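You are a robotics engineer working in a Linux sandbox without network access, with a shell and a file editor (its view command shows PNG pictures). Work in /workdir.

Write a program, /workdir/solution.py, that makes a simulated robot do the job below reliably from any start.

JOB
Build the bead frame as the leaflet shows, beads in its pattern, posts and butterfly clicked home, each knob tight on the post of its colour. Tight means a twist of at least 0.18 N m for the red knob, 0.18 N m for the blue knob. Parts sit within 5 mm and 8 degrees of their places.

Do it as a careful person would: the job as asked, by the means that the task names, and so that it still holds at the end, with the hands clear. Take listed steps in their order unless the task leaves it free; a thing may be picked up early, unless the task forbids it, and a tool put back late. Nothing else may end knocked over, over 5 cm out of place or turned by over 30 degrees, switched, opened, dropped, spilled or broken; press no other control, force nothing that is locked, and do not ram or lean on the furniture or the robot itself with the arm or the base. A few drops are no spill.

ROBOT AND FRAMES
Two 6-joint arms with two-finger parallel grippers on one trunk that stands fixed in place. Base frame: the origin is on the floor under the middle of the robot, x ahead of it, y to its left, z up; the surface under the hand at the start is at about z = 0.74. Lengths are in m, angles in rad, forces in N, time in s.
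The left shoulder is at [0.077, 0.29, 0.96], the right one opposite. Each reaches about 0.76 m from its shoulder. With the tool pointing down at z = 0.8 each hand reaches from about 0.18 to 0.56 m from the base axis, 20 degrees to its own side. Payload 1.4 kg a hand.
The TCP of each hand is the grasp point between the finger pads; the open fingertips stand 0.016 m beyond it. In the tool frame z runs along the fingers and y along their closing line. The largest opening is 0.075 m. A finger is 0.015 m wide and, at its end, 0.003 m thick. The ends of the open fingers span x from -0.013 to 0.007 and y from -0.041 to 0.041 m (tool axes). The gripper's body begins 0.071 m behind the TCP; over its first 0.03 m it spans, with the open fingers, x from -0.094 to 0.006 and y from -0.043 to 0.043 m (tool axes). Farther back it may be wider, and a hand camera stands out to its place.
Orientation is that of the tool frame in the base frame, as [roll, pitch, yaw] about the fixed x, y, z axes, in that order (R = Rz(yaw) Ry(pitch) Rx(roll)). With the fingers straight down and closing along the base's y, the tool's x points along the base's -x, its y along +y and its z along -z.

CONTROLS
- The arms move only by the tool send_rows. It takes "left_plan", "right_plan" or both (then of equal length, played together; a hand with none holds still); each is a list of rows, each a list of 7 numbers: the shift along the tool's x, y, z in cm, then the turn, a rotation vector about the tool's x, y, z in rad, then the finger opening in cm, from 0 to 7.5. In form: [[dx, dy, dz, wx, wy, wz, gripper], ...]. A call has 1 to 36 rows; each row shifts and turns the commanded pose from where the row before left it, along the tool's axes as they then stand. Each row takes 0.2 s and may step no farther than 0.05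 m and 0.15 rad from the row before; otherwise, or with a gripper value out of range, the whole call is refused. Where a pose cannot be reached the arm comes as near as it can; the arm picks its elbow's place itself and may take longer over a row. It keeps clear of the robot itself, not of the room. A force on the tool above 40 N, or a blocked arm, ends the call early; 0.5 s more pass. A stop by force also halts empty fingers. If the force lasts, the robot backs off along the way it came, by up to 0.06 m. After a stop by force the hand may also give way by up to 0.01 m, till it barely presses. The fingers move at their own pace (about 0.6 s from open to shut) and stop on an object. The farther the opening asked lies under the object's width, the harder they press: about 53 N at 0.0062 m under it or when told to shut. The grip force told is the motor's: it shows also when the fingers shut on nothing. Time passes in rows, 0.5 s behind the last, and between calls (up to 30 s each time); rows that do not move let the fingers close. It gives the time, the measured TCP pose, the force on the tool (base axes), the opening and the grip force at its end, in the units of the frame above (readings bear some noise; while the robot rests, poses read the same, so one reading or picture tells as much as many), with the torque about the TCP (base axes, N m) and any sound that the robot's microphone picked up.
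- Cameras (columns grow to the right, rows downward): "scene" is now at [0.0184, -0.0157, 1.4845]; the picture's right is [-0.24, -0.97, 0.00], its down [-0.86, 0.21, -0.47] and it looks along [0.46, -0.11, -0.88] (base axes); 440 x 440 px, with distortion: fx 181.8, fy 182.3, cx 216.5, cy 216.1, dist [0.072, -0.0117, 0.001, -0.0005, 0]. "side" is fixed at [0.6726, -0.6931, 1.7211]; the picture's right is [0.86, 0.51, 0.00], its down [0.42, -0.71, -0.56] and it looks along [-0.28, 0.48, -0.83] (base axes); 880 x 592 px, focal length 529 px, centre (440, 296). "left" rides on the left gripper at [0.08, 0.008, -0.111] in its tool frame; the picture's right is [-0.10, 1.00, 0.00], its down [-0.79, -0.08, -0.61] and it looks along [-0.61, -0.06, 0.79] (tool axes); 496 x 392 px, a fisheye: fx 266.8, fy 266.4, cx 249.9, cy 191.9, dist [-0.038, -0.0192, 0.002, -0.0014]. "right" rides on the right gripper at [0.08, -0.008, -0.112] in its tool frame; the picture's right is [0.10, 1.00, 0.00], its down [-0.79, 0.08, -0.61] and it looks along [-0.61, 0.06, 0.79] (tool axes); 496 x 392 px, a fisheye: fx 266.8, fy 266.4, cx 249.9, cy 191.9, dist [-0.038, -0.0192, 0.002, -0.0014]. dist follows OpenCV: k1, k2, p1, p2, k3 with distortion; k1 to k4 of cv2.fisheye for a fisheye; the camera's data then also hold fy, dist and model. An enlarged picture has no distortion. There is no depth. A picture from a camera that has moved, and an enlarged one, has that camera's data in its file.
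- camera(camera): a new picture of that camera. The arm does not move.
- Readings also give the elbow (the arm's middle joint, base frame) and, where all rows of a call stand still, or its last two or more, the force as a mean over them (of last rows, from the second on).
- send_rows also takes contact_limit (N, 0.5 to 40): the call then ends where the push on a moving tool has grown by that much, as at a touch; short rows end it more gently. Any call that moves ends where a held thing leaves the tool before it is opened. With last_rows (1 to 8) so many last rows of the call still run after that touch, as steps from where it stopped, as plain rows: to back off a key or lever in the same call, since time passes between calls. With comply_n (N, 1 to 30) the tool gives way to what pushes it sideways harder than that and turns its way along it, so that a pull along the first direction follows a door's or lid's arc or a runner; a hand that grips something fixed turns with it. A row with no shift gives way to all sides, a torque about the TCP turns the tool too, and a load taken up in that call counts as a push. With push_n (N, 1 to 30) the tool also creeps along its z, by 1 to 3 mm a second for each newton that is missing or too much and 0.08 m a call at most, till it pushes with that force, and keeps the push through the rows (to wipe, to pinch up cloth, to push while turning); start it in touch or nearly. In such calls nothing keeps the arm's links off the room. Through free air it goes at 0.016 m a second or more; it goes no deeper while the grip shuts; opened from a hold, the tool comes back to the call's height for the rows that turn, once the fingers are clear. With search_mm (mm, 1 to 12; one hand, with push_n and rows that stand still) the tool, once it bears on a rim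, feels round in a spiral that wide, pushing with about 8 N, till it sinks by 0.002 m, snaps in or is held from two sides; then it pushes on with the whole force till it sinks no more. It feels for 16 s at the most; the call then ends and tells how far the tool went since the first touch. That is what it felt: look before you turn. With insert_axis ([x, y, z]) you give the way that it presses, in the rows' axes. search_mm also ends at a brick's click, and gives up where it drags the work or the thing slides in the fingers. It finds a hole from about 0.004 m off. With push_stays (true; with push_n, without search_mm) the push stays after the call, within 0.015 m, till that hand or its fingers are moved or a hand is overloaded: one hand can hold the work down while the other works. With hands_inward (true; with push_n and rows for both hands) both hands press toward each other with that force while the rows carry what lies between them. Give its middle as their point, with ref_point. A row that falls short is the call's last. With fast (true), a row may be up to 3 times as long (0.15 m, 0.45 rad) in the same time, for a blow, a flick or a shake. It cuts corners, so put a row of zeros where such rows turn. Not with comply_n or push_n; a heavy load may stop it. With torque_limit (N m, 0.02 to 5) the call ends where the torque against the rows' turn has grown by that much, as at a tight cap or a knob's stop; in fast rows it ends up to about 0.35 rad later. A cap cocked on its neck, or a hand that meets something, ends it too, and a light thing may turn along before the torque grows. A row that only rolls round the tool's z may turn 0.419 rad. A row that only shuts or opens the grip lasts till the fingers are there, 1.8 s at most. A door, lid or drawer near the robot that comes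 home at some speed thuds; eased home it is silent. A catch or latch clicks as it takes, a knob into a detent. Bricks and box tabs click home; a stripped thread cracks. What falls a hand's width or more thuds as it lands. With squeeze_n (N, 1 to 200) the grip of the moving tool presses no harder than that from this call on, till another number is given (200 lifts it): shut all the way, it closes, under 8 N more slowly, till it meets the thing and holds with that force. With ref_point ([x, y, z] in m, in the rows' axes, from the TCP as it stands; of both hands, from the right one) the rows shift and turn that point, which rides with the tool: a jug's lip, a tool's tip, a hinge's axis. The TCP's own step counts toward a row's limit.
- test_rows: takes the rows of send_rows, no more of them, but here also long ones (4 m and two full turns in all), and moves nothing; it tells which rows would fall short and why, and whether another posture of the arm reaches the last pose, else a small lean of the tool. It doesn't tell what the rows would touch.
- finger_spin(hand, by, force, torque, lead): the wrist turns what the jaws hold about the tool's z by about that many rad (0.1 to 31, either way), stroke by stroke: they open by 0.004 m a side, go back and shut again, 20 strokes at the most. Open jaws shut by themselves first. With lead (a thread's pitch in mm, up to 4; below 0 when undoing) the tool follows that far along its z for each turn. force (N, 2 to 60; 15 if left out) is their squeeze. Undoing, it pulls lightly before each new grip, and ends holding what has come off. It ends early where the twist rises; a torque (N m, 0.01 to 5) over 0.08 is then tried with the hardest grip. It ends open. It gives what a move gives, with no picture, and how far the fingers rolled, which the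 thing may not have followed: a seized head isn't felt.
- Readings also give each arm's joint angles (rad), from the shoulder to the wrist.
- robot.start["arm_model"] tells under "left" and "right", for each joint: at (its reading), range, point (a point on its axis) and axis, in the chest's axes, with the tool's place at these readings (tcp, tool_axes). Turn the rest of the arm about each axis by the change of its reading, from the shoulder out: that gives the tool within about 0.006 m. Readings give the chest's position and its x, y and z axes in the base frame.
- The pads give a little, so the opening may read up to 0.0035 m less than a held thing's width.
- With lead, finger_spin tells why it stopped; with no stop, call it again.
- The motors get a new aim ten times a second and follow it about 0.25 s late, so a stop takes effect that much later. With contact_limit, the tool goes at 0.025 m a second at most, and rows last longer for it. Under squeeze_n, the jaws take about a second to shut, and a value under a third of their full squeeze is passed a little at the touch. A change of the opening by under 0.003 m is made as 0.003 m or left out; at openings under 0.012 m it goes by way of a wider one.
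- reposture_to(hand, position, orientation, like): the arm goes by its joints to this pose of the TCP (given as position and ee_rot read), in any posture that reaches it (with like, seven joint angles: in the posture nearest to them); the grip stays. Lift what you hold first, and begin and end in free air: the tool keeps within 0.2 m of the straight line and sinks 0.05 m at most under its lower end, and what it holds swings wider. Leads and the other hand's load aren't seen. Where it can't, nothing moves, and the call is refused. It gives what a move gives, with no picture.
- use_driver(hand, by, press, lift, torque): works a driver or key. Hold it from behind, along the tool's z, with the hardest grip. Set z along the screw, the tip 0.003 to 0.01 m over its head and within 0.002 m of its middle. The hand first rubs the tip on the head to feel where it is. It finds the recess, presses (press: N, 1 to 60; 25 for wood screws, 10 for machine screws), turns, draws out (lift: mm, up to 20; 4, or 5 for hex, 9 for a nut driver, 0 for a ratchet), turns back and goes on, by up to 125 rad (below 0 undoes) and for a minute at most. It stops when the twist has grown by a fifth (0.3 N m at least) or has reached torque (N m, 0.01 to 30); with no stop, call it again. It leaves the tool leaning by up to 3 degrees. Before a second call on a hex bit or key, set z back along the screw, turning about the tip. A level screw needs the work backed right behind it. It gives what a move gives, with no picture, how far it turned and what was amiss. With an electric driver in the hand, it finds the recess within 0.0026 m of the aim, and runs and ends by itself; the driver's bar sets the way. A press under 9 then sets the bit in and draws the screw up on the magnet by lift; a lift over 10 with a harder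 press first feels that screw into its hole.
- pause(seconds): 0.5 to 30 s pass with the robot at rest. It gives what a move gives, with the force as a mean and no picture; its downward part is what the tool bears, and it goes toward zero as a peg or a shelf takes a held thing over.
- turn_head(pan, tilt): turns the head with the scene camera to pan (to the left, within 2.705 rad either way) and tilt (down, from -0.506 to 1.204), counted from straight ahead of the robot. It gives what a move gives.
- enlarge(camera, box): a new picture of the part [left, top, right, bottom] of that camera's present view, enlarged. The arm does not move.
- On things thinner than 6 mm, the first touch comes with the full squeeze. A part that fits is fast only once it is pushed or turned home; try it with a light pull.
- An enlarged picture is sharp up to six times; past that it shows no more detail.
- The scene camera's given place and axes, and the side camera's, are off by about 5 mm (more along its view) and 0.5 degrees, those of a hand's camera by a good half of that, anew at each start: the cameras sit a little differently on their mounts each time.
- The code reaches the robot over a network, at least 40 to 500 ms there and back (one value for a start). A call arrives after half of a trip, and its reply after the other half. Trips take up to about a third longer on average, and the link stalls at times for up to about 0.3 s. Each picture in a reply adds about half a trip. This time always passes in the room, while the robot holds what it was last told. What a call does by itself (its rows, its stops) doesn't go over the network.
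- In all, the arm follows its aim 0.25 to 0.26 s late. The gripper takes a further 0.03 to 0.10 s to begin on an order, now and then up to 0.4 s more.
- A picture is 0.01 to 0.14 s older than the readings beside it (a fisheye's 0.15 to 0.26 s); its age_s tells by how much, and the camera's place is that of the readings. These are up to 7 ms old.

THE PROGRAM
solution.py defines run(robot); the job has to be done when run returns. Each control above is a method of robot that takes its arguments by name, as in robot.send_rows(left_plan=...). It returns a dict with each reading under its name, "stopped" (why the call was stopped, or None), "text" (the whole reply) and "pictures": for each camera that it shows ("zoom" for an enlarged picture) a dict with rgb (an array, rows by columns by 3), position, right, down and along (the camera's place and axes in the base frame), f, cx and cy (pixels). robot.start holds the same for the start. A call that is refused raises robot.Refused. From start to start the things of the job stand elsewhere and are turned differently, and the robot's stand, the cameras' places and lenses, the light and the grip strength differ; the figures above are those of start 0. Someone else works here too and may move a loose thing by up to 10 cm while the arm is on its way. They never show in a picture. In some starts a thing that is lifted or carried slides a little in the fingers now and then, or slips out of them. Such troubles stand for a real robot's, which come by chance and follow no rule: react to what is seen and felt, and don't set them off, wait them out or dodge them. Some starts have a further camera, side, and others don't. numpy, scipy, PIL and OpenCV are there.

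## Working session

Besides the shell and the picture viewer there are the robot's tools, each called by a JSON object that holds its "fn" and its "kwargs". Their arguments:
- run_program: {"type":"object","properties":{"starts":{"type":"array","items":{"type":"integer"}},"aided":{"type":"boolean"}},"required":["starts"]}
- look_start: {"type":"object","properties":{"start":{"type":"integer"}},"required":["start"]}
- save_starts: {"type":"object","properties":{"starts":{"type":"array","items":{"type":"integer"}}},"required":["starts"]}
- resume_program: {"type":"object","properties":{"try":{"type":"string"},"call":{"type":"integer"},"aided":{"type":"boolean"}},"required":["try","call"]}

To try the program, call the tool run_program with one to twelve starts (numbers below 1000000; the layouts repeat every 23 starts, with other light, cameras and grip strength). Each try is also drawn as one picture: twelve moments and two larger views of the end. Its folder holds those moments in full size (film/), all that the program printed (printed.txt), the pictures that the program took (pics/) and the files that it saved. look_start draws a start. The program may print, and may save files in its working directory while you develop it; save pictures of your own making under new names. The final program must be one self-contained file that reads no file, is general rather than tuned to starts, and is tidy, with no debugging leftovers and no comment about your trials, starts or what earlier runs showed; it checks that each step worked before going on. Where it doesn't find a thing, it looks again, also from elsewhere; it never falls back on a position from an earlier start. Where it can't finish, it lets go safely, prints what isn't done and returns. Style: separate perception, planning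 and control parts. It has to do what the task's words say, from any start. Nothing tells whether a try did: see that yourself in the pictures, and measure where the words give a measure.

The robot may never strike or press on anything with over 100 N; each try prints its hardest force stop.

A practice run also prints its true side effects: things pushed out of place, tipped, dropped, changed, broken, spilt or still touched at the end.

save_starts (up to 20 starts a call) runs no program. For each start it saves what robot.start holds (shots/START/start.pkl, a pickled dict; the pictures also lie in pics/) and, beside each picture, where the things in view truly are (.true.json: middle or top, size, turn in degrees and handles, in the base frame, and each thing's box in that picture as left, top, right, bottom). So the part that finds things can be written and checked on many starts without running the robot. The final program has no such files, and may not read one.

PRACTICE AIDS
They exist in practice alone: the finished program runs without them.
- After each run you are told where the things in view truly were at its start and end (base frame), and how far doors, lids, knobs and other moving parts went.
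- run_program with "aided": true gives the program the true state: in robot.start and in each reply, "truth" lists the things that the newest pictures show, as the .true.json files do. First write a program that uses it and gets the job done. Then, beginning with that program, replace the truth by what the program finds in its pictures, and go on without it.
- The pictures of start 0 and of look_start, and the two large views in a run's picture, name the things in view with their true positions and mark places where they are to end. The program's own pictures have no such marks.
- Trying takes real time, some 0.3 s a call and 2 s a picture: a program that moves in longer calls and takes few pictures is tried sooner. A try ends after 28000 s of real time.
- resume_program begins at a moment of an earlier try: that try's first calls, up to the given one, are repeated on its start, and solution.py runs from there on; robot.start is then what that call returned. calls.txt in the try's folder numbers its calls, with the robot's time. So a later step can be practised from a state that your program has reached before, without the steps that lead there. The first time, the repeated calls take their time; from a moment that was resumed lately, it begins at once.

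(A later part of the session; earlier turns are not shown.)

```bash
cd /workdir && ls && cat dev/exp50.py && cat runs/044_start145/log.txt | cut -c1-600 | head -40
```

```text
build.sh
dev
pics
runs
shots
solution.py
src
start0
survey.py
def run(robot):
    job = Job(robot); out = []
    for arm in job.arms.values():
        arm.follow(np.array([arm.joints, np.r_[arm.joints[0], PARKED[1:]], PARKED]))
    rng = np.random.default_rng(1)
    for hand in SIDES:
        arm = job.arms[hand]; arm.follow(np.array([arm.joints, WAITING]))
        n = 0
        while n < 110:
            y = rng.uniform(-0.62, 0.15) * SIDES[hand]; z = rng.uniform(0.75, 0.83); az = np.arctan2(y + 0.3 * SIDES[hand], 0.2)
            axes = spins(2, az + rng.uniform(-1.9, 1.9)) @ spins(1, rng.uniform(-0.6, 0.6)) @ spins(0, rng.normal() * 0.12) @ DOWN
            tools = np.array([frame((x, y, z), axes) for x in np.linspace(0.38, 0.38 - 0.007 * 34, 35)])
            q = solve_joints(hand, tools); ok = np.minimum(q - JOINT_RANGE[:, 0], JOINT_RANGE[:, 1] - q).min(1) > 0.05
            if not ok[:22].all(): continue
            tools = tools[np.cumprod(ok) > 0]; n += 1
            arm.opening = rng.choice([0.02, 0.05])
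            try: r = robot.test_rows(**arm.rows_through([arm.command, *tools]))
            except robot.Refused as e: log('refused', e); continue
            out.append((hand, tools, arm.opening, r['text']))
            if n < 6: log(r['text'], {k: v for k, v in r.items() if k != 'text'})
        arm.opening = 0.05
        if hand == 'right':
            arm.glide(frame((0.33, -0.1, 0.86), DOWN)); r = arm.glide(frame((0.17, -0.1, 0.80), DOWN)); log(r['text'], list(r))
        else: arm.follow(np.array([arm.joints, PARKED]))
    pickle.dump(out, open('rows.pkl', 'wb'))
[0 0s] left hand would fall short: row 21, 22, 23, 24, 25, 26, 27, 28, 29, 30, 31, 32, 33, 34, 35 (row 21: the arm would meet the robot's body; short by 0.007 m and 0.0 rad; no clear posture reaches the last pose from here) {'stopped': None, 'left hand would fall short': "row 21, 22, 23, 24, 25, 26, 27, 28, 29, 30, 31, 32, 33, 34, 35 (row 21: the arm would meet the robot's body; short by 0.007 m and 0.0 rad; no clear posture reaches the last pose from here)", 'pictures': {}}
[0 0s] left hand would fall short: row 18, 19, 20, 21, 22, 23, 24, 25, 26, 27, 28, 29, 30, 31, 32, 33, 34, 35 (row 18: the arm would meet the robot's body; short by 0.006 m and 0.0 rad; no clear posture reaches the last pose from here) {'stopped': None, 'left hand would fall short': "row 18, 19, 20, 21, 22, 23, 24, 25, 26, 27, 28, 29, 30, 31, 32, 33, 34, 35 (row 18: the arm would meet the robot's body; short by 0.006 m and 0.0 rad; no clear posture reaches the last pose from here)", 'pictures': {}}
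[0 0s] every row is in reach {'stopped': None, 'every row is in reach': '', 'pictures': {}}
[0 0s] left hand would fall short: row 21, 22, 23, 24, 25, 26, 27, 28, 29 (row 21: the arm would meet the robot's body; short by 0.007 m and 0.0 rad; no clear posture reaches the last pose from here) {'stopped': None, 'left hand would fall short': "row 21, 22, 23, 24, 25, 26, 27, 28, 29 (row 21: the arm would meet the robot's body; short by 0.007 m and 0.0 rad; no clear posture reaches the last pose from here)", 'pictures': {}}
[0 0s] left hand would fall short: row 19, 20, 21, 22, 23, 24, 25, 26 (row 19: the arm would meet the robot's body; short by 0.005 m and 0.0 rad; no clear posture reaches the last pose from here) {'stopped': None, 'left hand would fall short': "row 19, 20, 21, 22, 23, 24, 25, 26 (row 19: the arm would meet the robot's body; short by 0.005 m and 0.0 rad; no clear posture reaches the last pose from here)", 'pictures': {}}
[0 0s] right hand would fall short: row 23, 24, 25, 26, 27, 28, 29, 30, 31, 32, 33, 34, 35 (row 23: the arm would meet the robot's body; short by 0.01 m and 0.0 rad; no clear posture reaches the last pose from here) {'stopped': None, 'right hand would fall short': "row 23, 24, 25, 26, 27, 28, 29, 30, 31, 32, 33, 34, 35 (row 23: the arm would meet the robot's body; short by 0.01 m and 0.0 rad; no clear posture reaches the last pose from here)", 'pictures': {}}
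[0 0s] every row is in reach {'stopped': None, 'every row is in reach': '', 'pictures': {}}
[0 0s] right hand would fall short: row 25, 26, 27, 28, 29, 30 (row 25: the arm would meet the robot's body; short by 0.009 m and 0.0 rad; no clear posture reaches the last pose from here) {'stopped': None, 'right hand would fall short': "row 25, 26, 27, 28, 29, 30 (row 25: the arm would meet the robot's body; short by 0.009 m and 0.0 rad; no clear posture reaches the last pose from here)", 'pictures': {}}
[0 0s] right hand would fall short: row 26, 27, 28, 29, 30, 31, 32, 33, 34, 35 (row 26: the arm would meet the robot's body; short by 0.006 m and 0.0 rad; no clear posture reaches the last pose from here) {'stopped': None, 'right hand would fall short': "row 26, 27, 28, 29, 30, 31, 32, 33, 34, 35 (row 26: the arm would meet the robot's body; short by 0.006 m and 0.0 rad; no clear posture reaches the last pose from here)", 'pictures': {}}
[0 0s] right hand would fall short: row 14, 15, 16, 17, 18, 19, 20, 21, 22, 23, 24, 25, 26, 27, 28, 29, 30, 31, 32, 33, 34, 35 (row 14: the arm would meet the robot's body; short by 0.004 m and 0.0 rad; no clear posture reaches the last pose from here) {'stopped': None, 'right hand would fall short': "row 14, 15, 16, 17, 18, 19, 20, 21, 22, 23, 24, 25, 26, 27, 28, 29, 30, 31, 32, 33, 34, 35 (row 14: the arm would meet the robot's body; short by 0.004 m and 0.0 rad; no clear posture reaches the last pose from here)", 'pictures': {}}
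[0 0s] t: 65.2
left_position: [0.0522, 0.5246, 1.0182]
left_ee_rot: [-3.138, 0.119, -1.541]
left_ft_force: [0.6, -0.1, -0.7]
left_moment: [0.02, 0.01, 0.01]
left_width: 0.0499
left_finger_force: 0.0
left_joint angles: [-1.607, -0.11, 0.0, 1.763, 1.37, 1.566, -0.007]
left_elbow: [0.0601, 0.2911, 1.2219]
right_position: [0.1709, -0.0951, 0.7988]
right_ee_rot: [3.128, 0.01, 3.142]
right_ft_force: [2.8, 2.8, -1.6]
right_moment: [0.02, 0.04, 0.07]
right_width: 0.0499
right_finger_force: 0.1
right_joint angles: [0.923, 0.208, 0.0, 2.391, 0.525, 1.573, 0.923]
right_elbow: [0.1051, -0.2401, 1.218]
right joints allow a turn about the tool's z of: [0.0, 0.0]
chest position: [-0.0, 0.0002, 0.96]
chest axes: [[1.0, 0.0, 0.0], [0.0, 1.0, 0.0], [0.0, 0.0, 1.0]]
head pan, tilt: [-0.182, 1.04] ['stopped', 'text', 't', 'left_position', 'left_ee_rot', 'left_ft_force', 'left_moment', 'left_width', 'left_finger_force', 'left_joint angles', 'left_elbow', 'right_position', 'right_ee_rot', 'right_ft_force', 'right_moment', 'right_width', 'right_finger_force', 'right_joint angles', 'right_elbow', "right joints allow a turn about the tool's z of", 'chest position', 'chest axes', 'head pan, tilt', 'pictures']
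```

```bash
cd /workdir && wc -l src/*.py && cat src/c_robot.py
```

```text
   144 src/a_geometry.py
   148 src/b_parts.py
   194 src/c_robot.py
   428 src/d_vision.py
   274 src/e_survey.py
   574 src/f_planning.py
   204 src/g_control.py
   429 src/h_workshop.py
   453 src/i_job.py
  2848 total
# ======================================================================================
# The model of the robot.
# ======================================================================================

SIDES = {"left": -1, "right": 1}
DOWN = np.diag([-1.0, 1.0, -1.0])
UPPER_ARM, FOREARM, WRIST_DROP = 0.264, np.array([0.245, 0, 0.06]), 0.074
STRAIGHT = np.arctan2(FOREARM[2], FOREARM[0])        # the elbow's angle when the arm is stretched out
WRIST_TO_TCP = np.array([0.044, 0, 0.1663])
JOINT_RANGE = np.array([[-1.7, 1.7], [-0.6, 2.059], [0.30, 2.6], [-1.536, 1.536], [0.035, 3.107], [-2.059, 2.059]])
STIFFNESS = np.array([400, 400, 400, 11, 11, 9])     # of the joints, in N m per radian
PARKED = np.array([-1.6, -0.1, 1.75, 1.4, 1.57, 0.0])
WAITING = np.array([-0.35, -0.05, 1.7, 1.2, 1.57, 0.0])
HEAD = (-0.15, 1.0)                      # pan and tilt that show the whole table
HOME = np.array([0.0, 0.26, 1.64, 1.24, 1.57, 0.0])
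WIDEST, FINGERTIP = 0.075, 0.016
CAMERA_PLACE = np.array([0.08, 0, -0.111])


def shoulder(hand):
    return np.array([0.06, -0.3 * SIDES[hand], 0.96])


def spins(axis, angles):
    """Rotation matrices about the x, y or z axis (0, 1, 2) for an array of angles."""
    i, j = (axis + 1) % 3, (axis + 2) % 3
    axes = np.zeros(np.shape(angles) + (3, 3))
    axes[..., axis, axis] = 1
    axes[..., i, i] = axes[..., j, j] = np.cos(angles)
    axes[..., j, i] = np.sin(angles)
    axes[..., i, j] = -np.sin(angles)
    return axes


def forward(hand, joints):
    """Tool poses for joint angles, and the places of the shoulder, elbow, forearm's end, wrist and wrist motor."""
    side, q = SIDES[hand], np.moveaxis(np.asarray(joints, float), -1, 0)
    plane = spins(2, side * q[0])
    root = shoulder(hand) + 0.02 * plane[..., 0]
    elbow = root + UPPER_ARM * (plane @ spins(1, q[1]))[..., 2]
    end = elbow + plane @ spins(1, q[1] + q[2] - np.pi / 2) @ FOREARM
    link = plane @ spins(1, q[1] + q[2] + q[3] - np.pi)
    wrist = end - WRIST_DROP * link[..., 2]
    tool = np.zeros(q.shape[1:] + (4, 4))
    tool[..., :3, :3] = link @ spins(0, side * (np.pi / 2 - q[4])) @ spins(2, -side * q[5]) @ DOWN
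    tool[..., :3, 3] = wrist + tool[..., :3, :3] @ WRIST_TO_TCP
    tool[..., 3, 3] = 1
    return tool, (root, elbow, end, wrist, wrist + 0.065 * link[..., 0])


def solve_joints(hand, tools):
    """Joint angles for tool poses; out of reach, the elbow comes out straight and so out of range."""
    side = SIDES[hand]
    wrist = tools[..., :3, 3] - tools[..., :3, :3] @ WRIST_TO_TCP - shoulder(hand)
    azimuth = np.arctan2(wrist[..., 1], wrist[..., 0])
    m = spins(2, -azimuth) @ tools[..., :3, :3] @ DOWN
    pitch = np.arctan2(m[..., 0, 2], m[..., 2, 2])
    roll = -np.arcsin(np.clip(m[..., 1, 2], -1, 1))
    yaw = np.arctan2(m[..., 1, 0], m[..., 1, 1])
    out = np.hypot(wrist[..., 0], wrist[..., 1]) - 0.02 + WRIST_DROP * np.sin(pitch)
    up = wrist[..., 2] + WRIST_DROP * np.cos(pitch)
    length = np.linalg.norm(FOREARM)
    bend = np.arccos(np.clip((out ** 2 + up ** 2 - UPPER_ARM ** 2 - length ** 2) / (2 * UPPER_ARM * length), -1, 1))
    lift = np.arctan2(out, up) - np.arctan2(length * np.sin(bend), UPPER_ARM + length * np.cos(bend))
    elbow = bend + STRAIGHT
    return np.stack([side * azimuth, lift, elbow, pitch + np.pi - lift - elbow, np.pi / 2 - side * roll, -side * yaw], -1)


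def gravity_torques(hand, joints):
    """Rough torques of the arm's own weight about the three pitch joints, which bend under them."""
    tool, (root, elbow, end, wrist, _) = forward(hand, joints)
    outward = spins(2, SIDES[hand] * np.asarray(joints)[..., 0])[..., 0]
    masses = [(1.2, (root + elbow) / 2), (1.0, (elbow + end) / 2), (0.45, (end + wrist) / 2),
              (1.05, wrist + 0.05 * tool[..., :3, 2])]
    return np.stack([sum(9.81 * mass * ((place - pivot) * outward).sum(-1) for mass, place in masses[i:])
                     for i, pivot in enumerate((root, elbow, end))], -1)


def joint_effects(hand, joints):
    """The tool's nudge for a radian of each joint, as rows."""
    side, (tool, (root, elbow, end, wrist, motor)) = SIDES[hand], forward(hand, joints)
    sideways = spins(2, side * joints[..., 0])[..., 1]
    axes = np.stack([0 * root + side * Z, *[sideways] * 3, -side * unit(motor - wrist), side * tool[..., :3, 2]], -2)
    levers = tool[..., None, :3, 3] - np.stack([0 * root + shoulder(hand), root, elbow, end, wrist, wrist], -2)
    return np.concatenate([np.cross(axes, levers), axes], -1)


def joint_rates(hand, joints, velocity):
    """The joints' rates that shift the tool with this velocity, damped where the elbow is nearly straight."""
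    effects = joint_effects(hand, joints)
    normal = effects @ np.swapaxes(effects, -1, -2) + 1e-4 * np.eye(6)
    return np.linalg.solve(normal, (effects[..., :3] @ velocity)[..., None])[..., 0]


class ArmModel:
    """The true arm, and how it differs from its readings.

    The errors are the joints' offsets and bending, the camera's mount, a shift of the tool and a tilt of the
    arm's root. The shift acts through the joints, and counts from what makes the readings right in the home posture.
    """

    EXPECTED = np.r_[np.zeros(6), 0.0015, 0.0025, 0.006, np.zeros(11)]
    DOUBT = np.r_[0.01, 0.015, 0.015, 0.045, 0.03, 0.045, 0.001, 0.0015, 0.003,
                  [0.0025] * 3, [0.004] * 3, [0.002] * 3, 0.01, 0.01]

    def __init__(self, hand, mount):
        self.hand, self.given_mount = hand, mount
        self.set_errors(self.EXPECTED)

    def set_errors(self, errors):
        self.errors, self.mount = errors, nudged(self.given_mount, errors[9:15])
        self.root = frame(shoulder(self.hand)) @ turn(np.r_[errors[18:], 0]) @ frame(-shoulder(self.hand))
        self.shift = errors[15:18] + (forward(self.hand, HOME)[0] - self.tool(self.bent(HOME)))[:3, 3]

    def bent(self, read):
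        joints = read + self.errors[:6]
        joints[..., 1:4] += self.errors[6:9] * gravity_torques(self.hand, read)
        return joints

    def true_joints(self, read):
        joints = self.bent(read)
        return joints + joint_rates(self.hand, joints, self.shift)

    def rough_reading(self, joints):
        return solve_joints(self.hand, frame(-self.shift) @ forward(self.hand, joints)[0]) - self.errors[:6]

    def reading(self, joints):
        """The tool poses that are read in these true postures."""
        read = self.rough_reading(joints)
        for _ in range(10):
            read[..., 2] = np.maximum(read[..., 2], STRAIGHT + 0.15)
            read = read + 0.8 * (joints - self.true_joints(read))
        return forward(self.hand, read)[0]

    def tool(self, joints):
        return self.root @ forward(self.hand, joints)[0]

    def solve(self, tools):
        return solve_joints(self.hand, inverse(self.root) @ tools)

    def slack(self, joints):
        """How far the nearest joint is from the end of its range, truly or by its reading.

        A shift toward the shoulder keeps the true elbow from getting straight.
        """
        read = self.rough_reading(joints)
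        elbow = 3.4 * (read[..., 2] + self.errors[2] - STRAIGHT - 0.707 * (joints[..., 2] - STRAIGHT)) - 0.1
        margins = np.minimum(np.minimum(joints, read) - JOINT_RANGE[:, 0], JOINT_RANGE[:, 1] - np.maximum(joints, read))
        return np.minimum(margins.min(-1), np.minimum(elbow, read[..., 2] - STRAIGHT - 0.17))

    def reach(self, points):
        """The level distance of points from the shoulder, counting what the shift takes from the arm's length."""
        ways = np.asarray(points)[..., :2] - shoulder(self.hand)[:2]
        return np.linalg.norm(ways, axis=-1) + np.maximum(0, -2 * unit(ways) @ self.shift[:2])


FINGER = [(0.006, 0.016, 0.003), (-0.008, 0.016, 0.003), (0.006, -0.008, 0.006), (-0.028, -0.008, 0.006),
          (0.006, -0.035, 0.017), (-0.050, -0.035, 0.017), (0.006, -0.052, 0.029), (-0.075, -0.052, 0.029),
          (0.006, -0.066, 0.029), (-0.094, -0.066, 0.029), (-0.094, -0.060, 0.029)]      # x, z, thickness
PALM = [block((-0.044, 0, -0.076), (0.100, 0.090, 0.028)),
        turned([(0.031, -0.17), (0.031, -0.09)], centre=(-0.044, 0, 0), sides=12)]


def gripper_solids(opening):
    """The fingers, the palm and the motor in the tool frame."""
    fingers = []
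    for side in (-1, 1):
        for part in (FINGER[:4], FINGER[2:]):
            fingers.append(Solid([(x, side * (opening / 2 + y), z) for x, z, thickness in part for y in (0, thickness)]))
    return fingers + PALM


def camera_solids(hand):
    """The hand's camera and its bracket in the tool frame."""
    y = -0.008 * SIDES[hand]
    return [block((0.03, y / 2, -0.115), (0.09, 0.014, 0.010)), block((0.086, y, -0.116), (0.028, 0.024, 0.028))]


def arm_bodies(model, joints, opening):
    """The links and the gripper of an arm in this posture."""
    points = apply(model.root, np.array(forward(model.hand, joints)[1]))
    bodies = [(model.tool(joints), solid) for solid in gripper_solids(opening) + camera_solids(model.hand)]
        axis, length = unit(b - a), np.linalg.norm(b - a)
        side = unit(np.cross(axis, (1, 2, 3)))
        bodies.append((frame(a, np.c_[side, np.cross(axis, side), axis]), turned([(0.05, -0.04), (0.05, length + 0.04)], sides=8)))
    return bodies


def trunk_bodies(hand):
    """The platform, the head's pole and this arm's own root."""
    solids = [block((0.03, 0, 0.86), (0.24, 0.85, 0.07)), block((-0.02, 0, 1.2), (0.08, 0.08, 0.7)),
              block(shoulder(hand), (0.10, 0.10, 0.14))]
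    return [(np.eye(4), solid) for solid in solids]
```

```bash
cd /workdir && cat src/f_planning.py | head -330
```

```text
# ======================================================================================
# Planning: clearances, paths, grasps, and where to put things.
# ======================================================================================

ROOMY, TIGHT = 0.013, 0.0015             # clearance in free moves, and the least next to a part
SPARE = 0.009                            # between an open finger and the part it is about to take
ALOFT = np.array([[0.0, 1.3, 1.3, 1.57], [0.3, 1.0, 0.9, 1.57]])         # middle joints that carry the hand over the frame
JOINT_LEVERS = np.array([0.45, 0.45, 0.35, 0.22, 0.16, 0.12])
FINGER_SKIN = np.vstack([skin(gripper_solids(0)[2:3], 0.006), skin(gripper_solids(0)[3:4], 0.010)])
HAND_SKIN = {hand: np.vstack([skin(PALM, 0.013), skin(camera_solids(hand), 0.008)]) for hand in SIDES}
RANDOM = np.random.default_rng(0)
TRUNK = {hand: trunk_bodies(hand) for hand in SIDES}


def strain(model, tools):
    """A cost for tool poses that bring joints near the ends of their ranges; infinite beyond them."""
    margin = model.slack(model.solve(tools))
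    return np.where(margin > 0.05, 3 * np.clip(1 - margin / 0.3, 0, 1) ** 2, np.inf)


def raised(poses, height):
    return shift(z=height) @ poses


class Room:
    """What one arm has to keep clear of, with its fingers so far open and perhaps a load (thing, pose in the tool)."""

    def __init__(self, model, things, opening, load=None, margin=ROOMY):
        self.model, self.margin, self.far = model, margin, margin + 0.012
        finger = FINGER_SKIN + Y * opening / 2
        self.points = np.vstack([finger, finger * (1, -1, 1), HAND_SKIN[model.hand]]
                                + ([apply(load[1], load[0].shape.skin)] if load else []))
        self.bodies = bodies_of(things) + TRUNK[model.hand]
        boxes = np.array([apply(pose, solid.bounds) for pose, solid in self.bodies])
        self.low, self.high = boxes.min(1) - self.far, boxes.max(1) + self.far

    def clearance(self, joints):
        """The distance to the nearest obstacle for each posture."""
        tools, (_, elbow, end, wrist, motor) = forward(self.model.hand, joints)
        links = [elbow + (end - elbow) * t for t in (0.3, 0.5, 0.7, 0.85, 1)] + [(end + wrist) / 2, wrist, motor]
        tools, links = self.model.root @ tools, apply(self.model.root, np.stack(links, 1))
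        least = np.full(len(joints), self.far)
        for points, radius in ((apply(tools, self.points), 0.0), (links, 0.053)):
            low, high = points.min(1) - radius, points.max(1) + radius
            least = np.minimum(least, low[:, 2] - TABLE)
            close = ((low[None] < self.high[:, None]) & (high[None] > self.low[:, None])).all(-1)
            for i in np.flatnonzero(close.any(1)):
                (pose, solid), rows = self.bodies[i], np.flatnonzero(close[i])
                some = points[rows]
                row, column = np.nonzero(((some > self.low[i] - radius) & (some < self.high[i] + radius)).all(-1))
                np.minimum.at(least, rows[row], solid.distance(apply(inverse(pose), some[row, column])) - radius)
        return least

    def clearance_at(self, tools, slack=0.03):
        """The same for tool poses; negative where one is out of reach."""
        joints = self.model.solve(np.reshape(tools, (-1, 4, 4)))
        return np.where(self.model.slack(joints) > slack, self.clearance(joints), -1)

    def way_out(self, tool, least=0.03, roomy=ROOMY):
        """The end of a straight move from a tight place into the open, or None."""
        back, inward = -tool[:3, 2], tool[:3, 0]
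        steps = np.r_[0, 0.006, np.arange(0.012, 0.14 if roomy == ROOMY else 0.2, 0.012)]
        slack = min(0.03, self.model.slack(self.model.solve(tool)) - 0.02)
        for way in (back, Z, unit(back + Z), unit(back + inward), inward):
            tools = np.array([frame(way * step) @ tool for step in steps])
            clear = self.clearance_at(tools[:7], slack)
            if not (clear[-1] > roomy and least <= steps[6]) and clear[1:].min() > min(0, clear[0] - 0.001):
                clear = np.r_[clear, self.clearance_at(tools[7:], slack)]
            passable = np.cumprod(clear >= min(clear[0] - 0.0005, 0.003)) > 0
            free = np.flatnonzero(passable & (clear > roomy) & (steps[:len(clear)] >= least))
            if len(free):
                return tools[free[0]]
        return None

    def exits(self, start, goal):
        """Postures that are likely to lead out of tight places, or over everything."""
        tools = self.model.tool(np.array([start, goal]))
        steps = (0.03, 0.06, 0.1, 0.17, 0.25)
        beside = [frame(way * step) @ tool for tool in tools for step in steps
                  for aside in (tool[:3, 0], -tool[:3, 0], -tool[:3, 2]) for way in (aside, unit(Z + aside))]
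        above = [raised(tool, step) for tool in tools for step in steps]
        aloft = [np.r_[joints[0], pitches, joints[5]] for joints in np.linspace(start, goal, 4) for pitches in ALOFT]
        return np.vstack([self.model.solve(np.array(beside + above)), aloft])

    def path(self, start, goal):
        """Postures that lead from start to goal through the open, or None.

        It tries the shortest route through scattered postures; where that is blocked, ways near by get a toll.
        """
        ends = self.clearance(np.array([start, goal])) - 0.001

        def spare(joints):
            allowed = np.full(len(joints), self.margin)
            for end, clear in zip((start, goal), ends):
                away = np.linalg.norm((joints - end) * JOINT_LEVERS, axis=1)
                allowed = np.minimum(allowed, clear + 0.03 * away + 0.12 * np.maximum(away - 0.08, 0))
            return self.clearance(joints) - allowed

        def blockage(a, b):
            joints = np.linspace(a, b, int(np.linalg.norm((a - b) * JOINT_LEVERS) / 0.010) + 3)
            for some in (joints[2::5], joints):
                if (room := spare(some)).min() < 0:
                    return some[np.argmin(room)]
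            return None

        def toll(place):
            away = np.linalg.norm((nodes - place) * JOINT_LEVERS, axis=1)
            return 0.04 * (away[:, None] + away - lengths < 0.015)

        verdicts = {(0, 1): blockage(start, goal)}
        nodes, more = np.array([start, goal]), self.exits(start, goal)
        if verdicts[0, 1] is None:
            return nodes
        for scatter in (0.15, 0.25, 0.35, 0.5, 0.7):
            middles = start + (goal - start) * np.clip(RANDOM.uniform(-0.2, 1.2, (90, 1)), 0, 1)
            more = np.vstack([more, middles + RANDOM.normal(size=middles.shape) * scatter * (0.7, 1, 1, 1, 0.5, 1)])
            nodes, more = np.vstack([nodes, more[(self.model.slack(more) > 0.07) & (spare(more) > 0.001)]]), more[:0]
            lengths = np.linalg.norm((nodes[:, None] - nodes) * JOINT_LEVERS, axis=2)
            costs = lengths + 0.02 + sum(toll(place) for place in verdicts.values() if place is not None)
            for _ in range(70):
                for (i, j), place in verdicts.items():
                    costs[i, j] = costs[j, i] = lengths[i, j] if place is None else np.inf
                before = dijkstra(costs, indices=0, return_predecessors=True)[1]
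                if before[1] < 0:
                    break
                route = [1]
                while route[0] != 0:
                    route.insert(0, before[route[0]])
                for edge in (tuple(sorted(pair)) for pair in zip(route, route[1:])):
                    if edge not in verdicts:
                        verdicts[edge] = blockage(nodes[edge[0]], nodes[edge[1]])
                    if verdicts[edge] is not None:
                        costs += toll(verdicts[edge])
                        break
                else:
                    return nodes[route]
        return None


@functools.lru_cache
def grasps_of(kind):
    """All ways to hold a part: the tool's poses in its frame, the widths between the pads, and costs."""
    poses, widths, costs = [], [], []
    angles = np.arange(0, 360, 5) * DEG
    for (point, axis, width, cost), sign in itertools.product(SHAPES[kind].pinches, (1, -1)):
        down = -Z if abs(axis[2]) < 0.5 else X
        axes = np.c_[np.cross(sign * axis, down), sign * axis, down] @ spins(1, angles)
        for short, extra in ((0, 0), (0.005, 0.4), (0.009, 1.5), (0.0125, 3)):
            poses += [frame(point - short * a[:, 2], a) for a in axes]
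            widths += [width] * len(axes)
            costs += [cost + extra] * len(axes)
    poses, costs = np.array(poses), np.array(costs)
    if SHAPES[kind].tall:                                       # the camera should see past a tall part to its foot
        eyes = unit(apply(poses, CAMERA_PLACE[None])[:, 0])
        costs += 4 * np.clip(1 - np.hypot(eyes[:, 0], eyes[:, 1]) / 0.3, 0, 1)
    return poses, np.array(widths), costs


def slant_cost(tools, most=70 * DEG):
    slant = np.arccos(np.clip(-tools[..., 2, 2], -1, 1))
    return np.where(slant < most, slant ** 2, np.inf)


class Goal:
    """Where a part is to go: its equal end poses, and how far above them it comes in.

    slide: how far it may slide down by itself. slant: how far from straight down the hand may point.
    """

    def __init__(self, poses, rise, slide=0.0, slant=70 * DEG):
        self.poses, self.rise, self.slide, self.slant = np.array(poses), rise, slide, slant


class Transfer:
    """A plan to take a thing with one hand and bring it to one of a goal's poses."""

    def __init__(self, cost, hand, thing, grasp, width, end):
        self.cost, self.hand, self.thing, self.grasp, self.width, self.end = cost, hand, thing, grasp, width, end


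class Load:
    """A thing in a hand: its pose in the tool frame, and its width between the pads."""

    def __init__(self, thing, pose, width):
        self.thing, self.pose, self.width, self.failures = thing, pose, width, 0


def opening_for(width, spare=SPARE):
    return min(WIDEST, width + 2 * spare)


def in_stand(thing):
    return thing.kind in STAND_DEPTH and lean(thing.pose) < 0.5


def lift_height(thing):
    """How far a thing must rise to come free of the table, or of the stand it is in."""
    return STAND_DEPTH[thing.kind] + 0.016 if in_stand(thing) else 0.024


def tightness(clearance):
    return 3 * max(0, 1 - clearance / 0.008) ** 2 if clearance > TIGHT else np.inf


class Planner:
    """Chooses hand and grasp for one thing among the others."""

    def __init__(self, models, thing, others):
        self.models, self.thing, self.others = models, thing, others
        grasps, self.widths, costs = grasps_of(thing.kind)
        tips = apply(thing.pose @ grasps, np.array([(x, 0, z) for x, z, _ in FINGER[:2]]))
        rises = np.maximum(0, TABLE + 0.002 - tips[..., 2].min(1))               # that keep the fingertips off the table
        self.grasps, self.costs = grasps.copy(), costs + np.where(rises < 0.007, 500 * rises, np.inf)
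        self.grasps[:, :3, 3] += np.outer(rises, thing.pose[2, :3])
        for failed in thing.failed_grasps:
            self.costs = self.costs + 2.0 * (np.einsum("nij,ij->n", self.grasps[:, :3, :3], failed[:3, :3]) > 2.85)
        self.taking, self.placing = {}, {}

    def taking_cost(self, hand, index):
        """The cost of the tightness around a grasp where the thing is now."""
        if (hand, index) not in self.taking:
            tool, width = self.thing.pose @ self.grasps[index], self.widths[index]
            room = Room(self.models[hand], self.others + [self.thing], opening_for(width))
            cost = tightness(room.clearance_at(tool)[0] + (0.002 if width > 0.058 else 0))
            if cost < np.inf:
                lifted = between(tool, raised(tool, lift_height(self.thing)), 2)
                if Room(self.models[hand], self.others, width).clearance_at(lifted).min() < TIGHT or room.way_out(tool) is None:
                    cost = np.inf
            self.taking[hand, index] = cost
        return self.taking[hand, index]

    def descent(self, hand, grasp, width, end, goal):
        """The cost of bringing the thing down to an end pose, and how far above it the hand has to let go."""
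        tool = end @ grasp
        key = (hand, width, goal.rise) + tuple(np.round(tool[:3].ravel(), 4) + 0.0)
        if key not in self.placing:
            heights = np.linspace(goal.rise + 0.008, 0, int(goal.rise / 0.008) + 2)
            room = Room(self.models[hand], self.others, opening_for(width, 0.005))
            clear = room.clearance_at(np.array([raised(tool, h) for h in heights]))
            limits = np.where(heights <= goal.slide, 0.005, TIGHT) if goal.slide else TIGHT
            count = int(np.cumprod(clear > limits).sum())
            cost, above = np.inf, heights[max(count - 1, 0)]
            if count and above <= goal.slide:
                placed = Thing(self.thing.kind, end)
                if Room(self.models[hand], self.others + [placed], opening_for(width, 0.005)).way_out(raised(tool, above), 0.01) is not None:
                    cost = tightness(clear[:count].min()) + 25 * above
            self.placing[key] = cost, above
        return self.placing[key]

    def end_costs(self, hand, grasps, goal):
        """The costs of posture for each grasp (rows) at each of the goal's poses (columns)."""
        tools = goal.poses[None] @ grasps[:, None]
        costs = slant_cost(tools, goal.slant)
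        some = np.isfinite(costs)
        costs[some] += np.maximum(*(strain(self.models[hand], raised(tools[some], h)) for h in (goal.slide, goal.rise + 0.012)))
        return costs

    def transfer(self, goal, hands=SIDES, effort=250):
        """The best direct way to bring the thing to the goal, or None."""
        options = []
        tools = self.thing.pose @ self.grasps
        for hand in hands:
            costs = self.costs + slant_cost(tools)
            usable = np.flatnonzero(np.isfinite(costs))
            costs[usable] += np.maximum(*(strain(self.models[hand], raised(tools[usable], h)) for h in (0, lift_height(self.thing))))
            usable = usable[np.isfinite(costs[usable])]
            totals = costs[usable, None] + self.end_costs(hand, self.grasps[usable], goal)
            options += [(totals[i, j], hand, usable[i], j) for i, j in zip(*np.nonzero(np.isfinite(totals)))]
        best, spent = None, len(self.taking) + len(self.placing)
        for cost, hand, index, j in sorted(options):
            work = len(self.taking) + len(self.placing) - spent
            if best and (cost + 25 * max(0, goal.slide - 0.04) > best.cost - 0.1 or work > effort / 3) or work > effort:
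                break
            cost += self.taking_cost(hand, index)
            if cost < (best.cost if best else np.inf):
                cost += self.descent(hand, self.grasps[index], self.widths[index], goal.poses[j], goal)[0]
                if cost < (best.cost if best else np.inf):
                    best = Transfer(cost, hand, self.thing, self.grasps[index], self.widths[index], goal.poses[j])
        return best

    def best_end(self, hand, grasp, width, goal):
        """The goal's pose that suits a thing already held by this grasp, or None."""
        costs = self.end_costs(hand, grasp[None], goal)[0]
        totals = [(costs[j] + self.descent(hand, grasp, width, goal.poses[j], goal)[0], j)
                  for j in np.argsort(costs)[:16] if costs[j] < np.inf]
        return goal.poses[min(totals)[1]] if totals and min(totals)[0] < np.inf else None


HOVER = 0.008                            # a part waits this far above the place where it first touches
RAIL_SEAT = BASE_TOP - TENON + POST_TOP
ROD_TOP = BASE_TOP - ROD_DEPTH + ROD_LENGTH
KNOB_REACH = 0.355                       # from the shoulder, for a hand that points straight down on a knob


class Step:
    """One part to build in, with its seat on the base.

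    depth: how far it goes down from its first touch. short: how far above its seat a light push leaves it.
    slide and slant are those of its goal.
    """

    def __init__(self, kind, x, z, depth, short=0.0, slide=0.0, slant=70 * DEG):
        self.kind, self.seat, self.depth, self.short = kind, shift(x, 0, z), depth, short
        self.slide, self.slant, self.clicks = slide, slant, kind.endswith(("post", "butterfly"))
        self.part, self.clicked, self.setbacks = None, False, 0

    def goal(self, base):
        return Goal(base @ self.seat @ SHAPES[self.kind].twins, self.depth + HOVER, self.slide, self.slant)


def building_steps(pattern):
    """The leaflet's steps in their order."""
    steps = [Step("rod", x, BASE_TOP - ROD_DEPTH, ROD_DEPTH) for x in ROD_PLACES]
    for layer, kinds in enumerate(pattern):
        z = BASE_TOP + layer * BEAD_HEIGHT
        steps += [Step(kind, x, z, ROD_TOP - z, slide=ROD_TOP - z - 0.025) for kind, x in zip(kinds, ROD_PLACES)]
    steps += [Step(colour + " post", x, BASE_TOP - TENON, TENON, 0.001) for colour, x in POST_PLACES.items()]
    steps += [Step("rail", 0, RAIL_SEAT, STUD_TOP - POST_TOP)]
    steps += [Step(colour + " knob", x, RAIL_SEAT + RAIL_HEIGHT, STUD_TOP - POST_TOP - RAIL_HEIGHT, 0.0075, slant=3 * DEG)
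              for colour, x in POST_PLACES.items()]
    return steps + [Step("butterfly", 0, RAIL_SEAT + RAIL_HEIGHT - PEG, PEG, 0.001, slant=33 * DEG)]


KNOB_GRASP = frame(Z * 0.022, DOWN)


def about_knob(knob, yaws):
    """Tool poses that hold the knob from above at these yaws."""
    return np.array([flat(*knob.pose[:2, 3], yaw, knob.pose[2, 3]) @ KNOB_GRASP for yaw in yaws])
```

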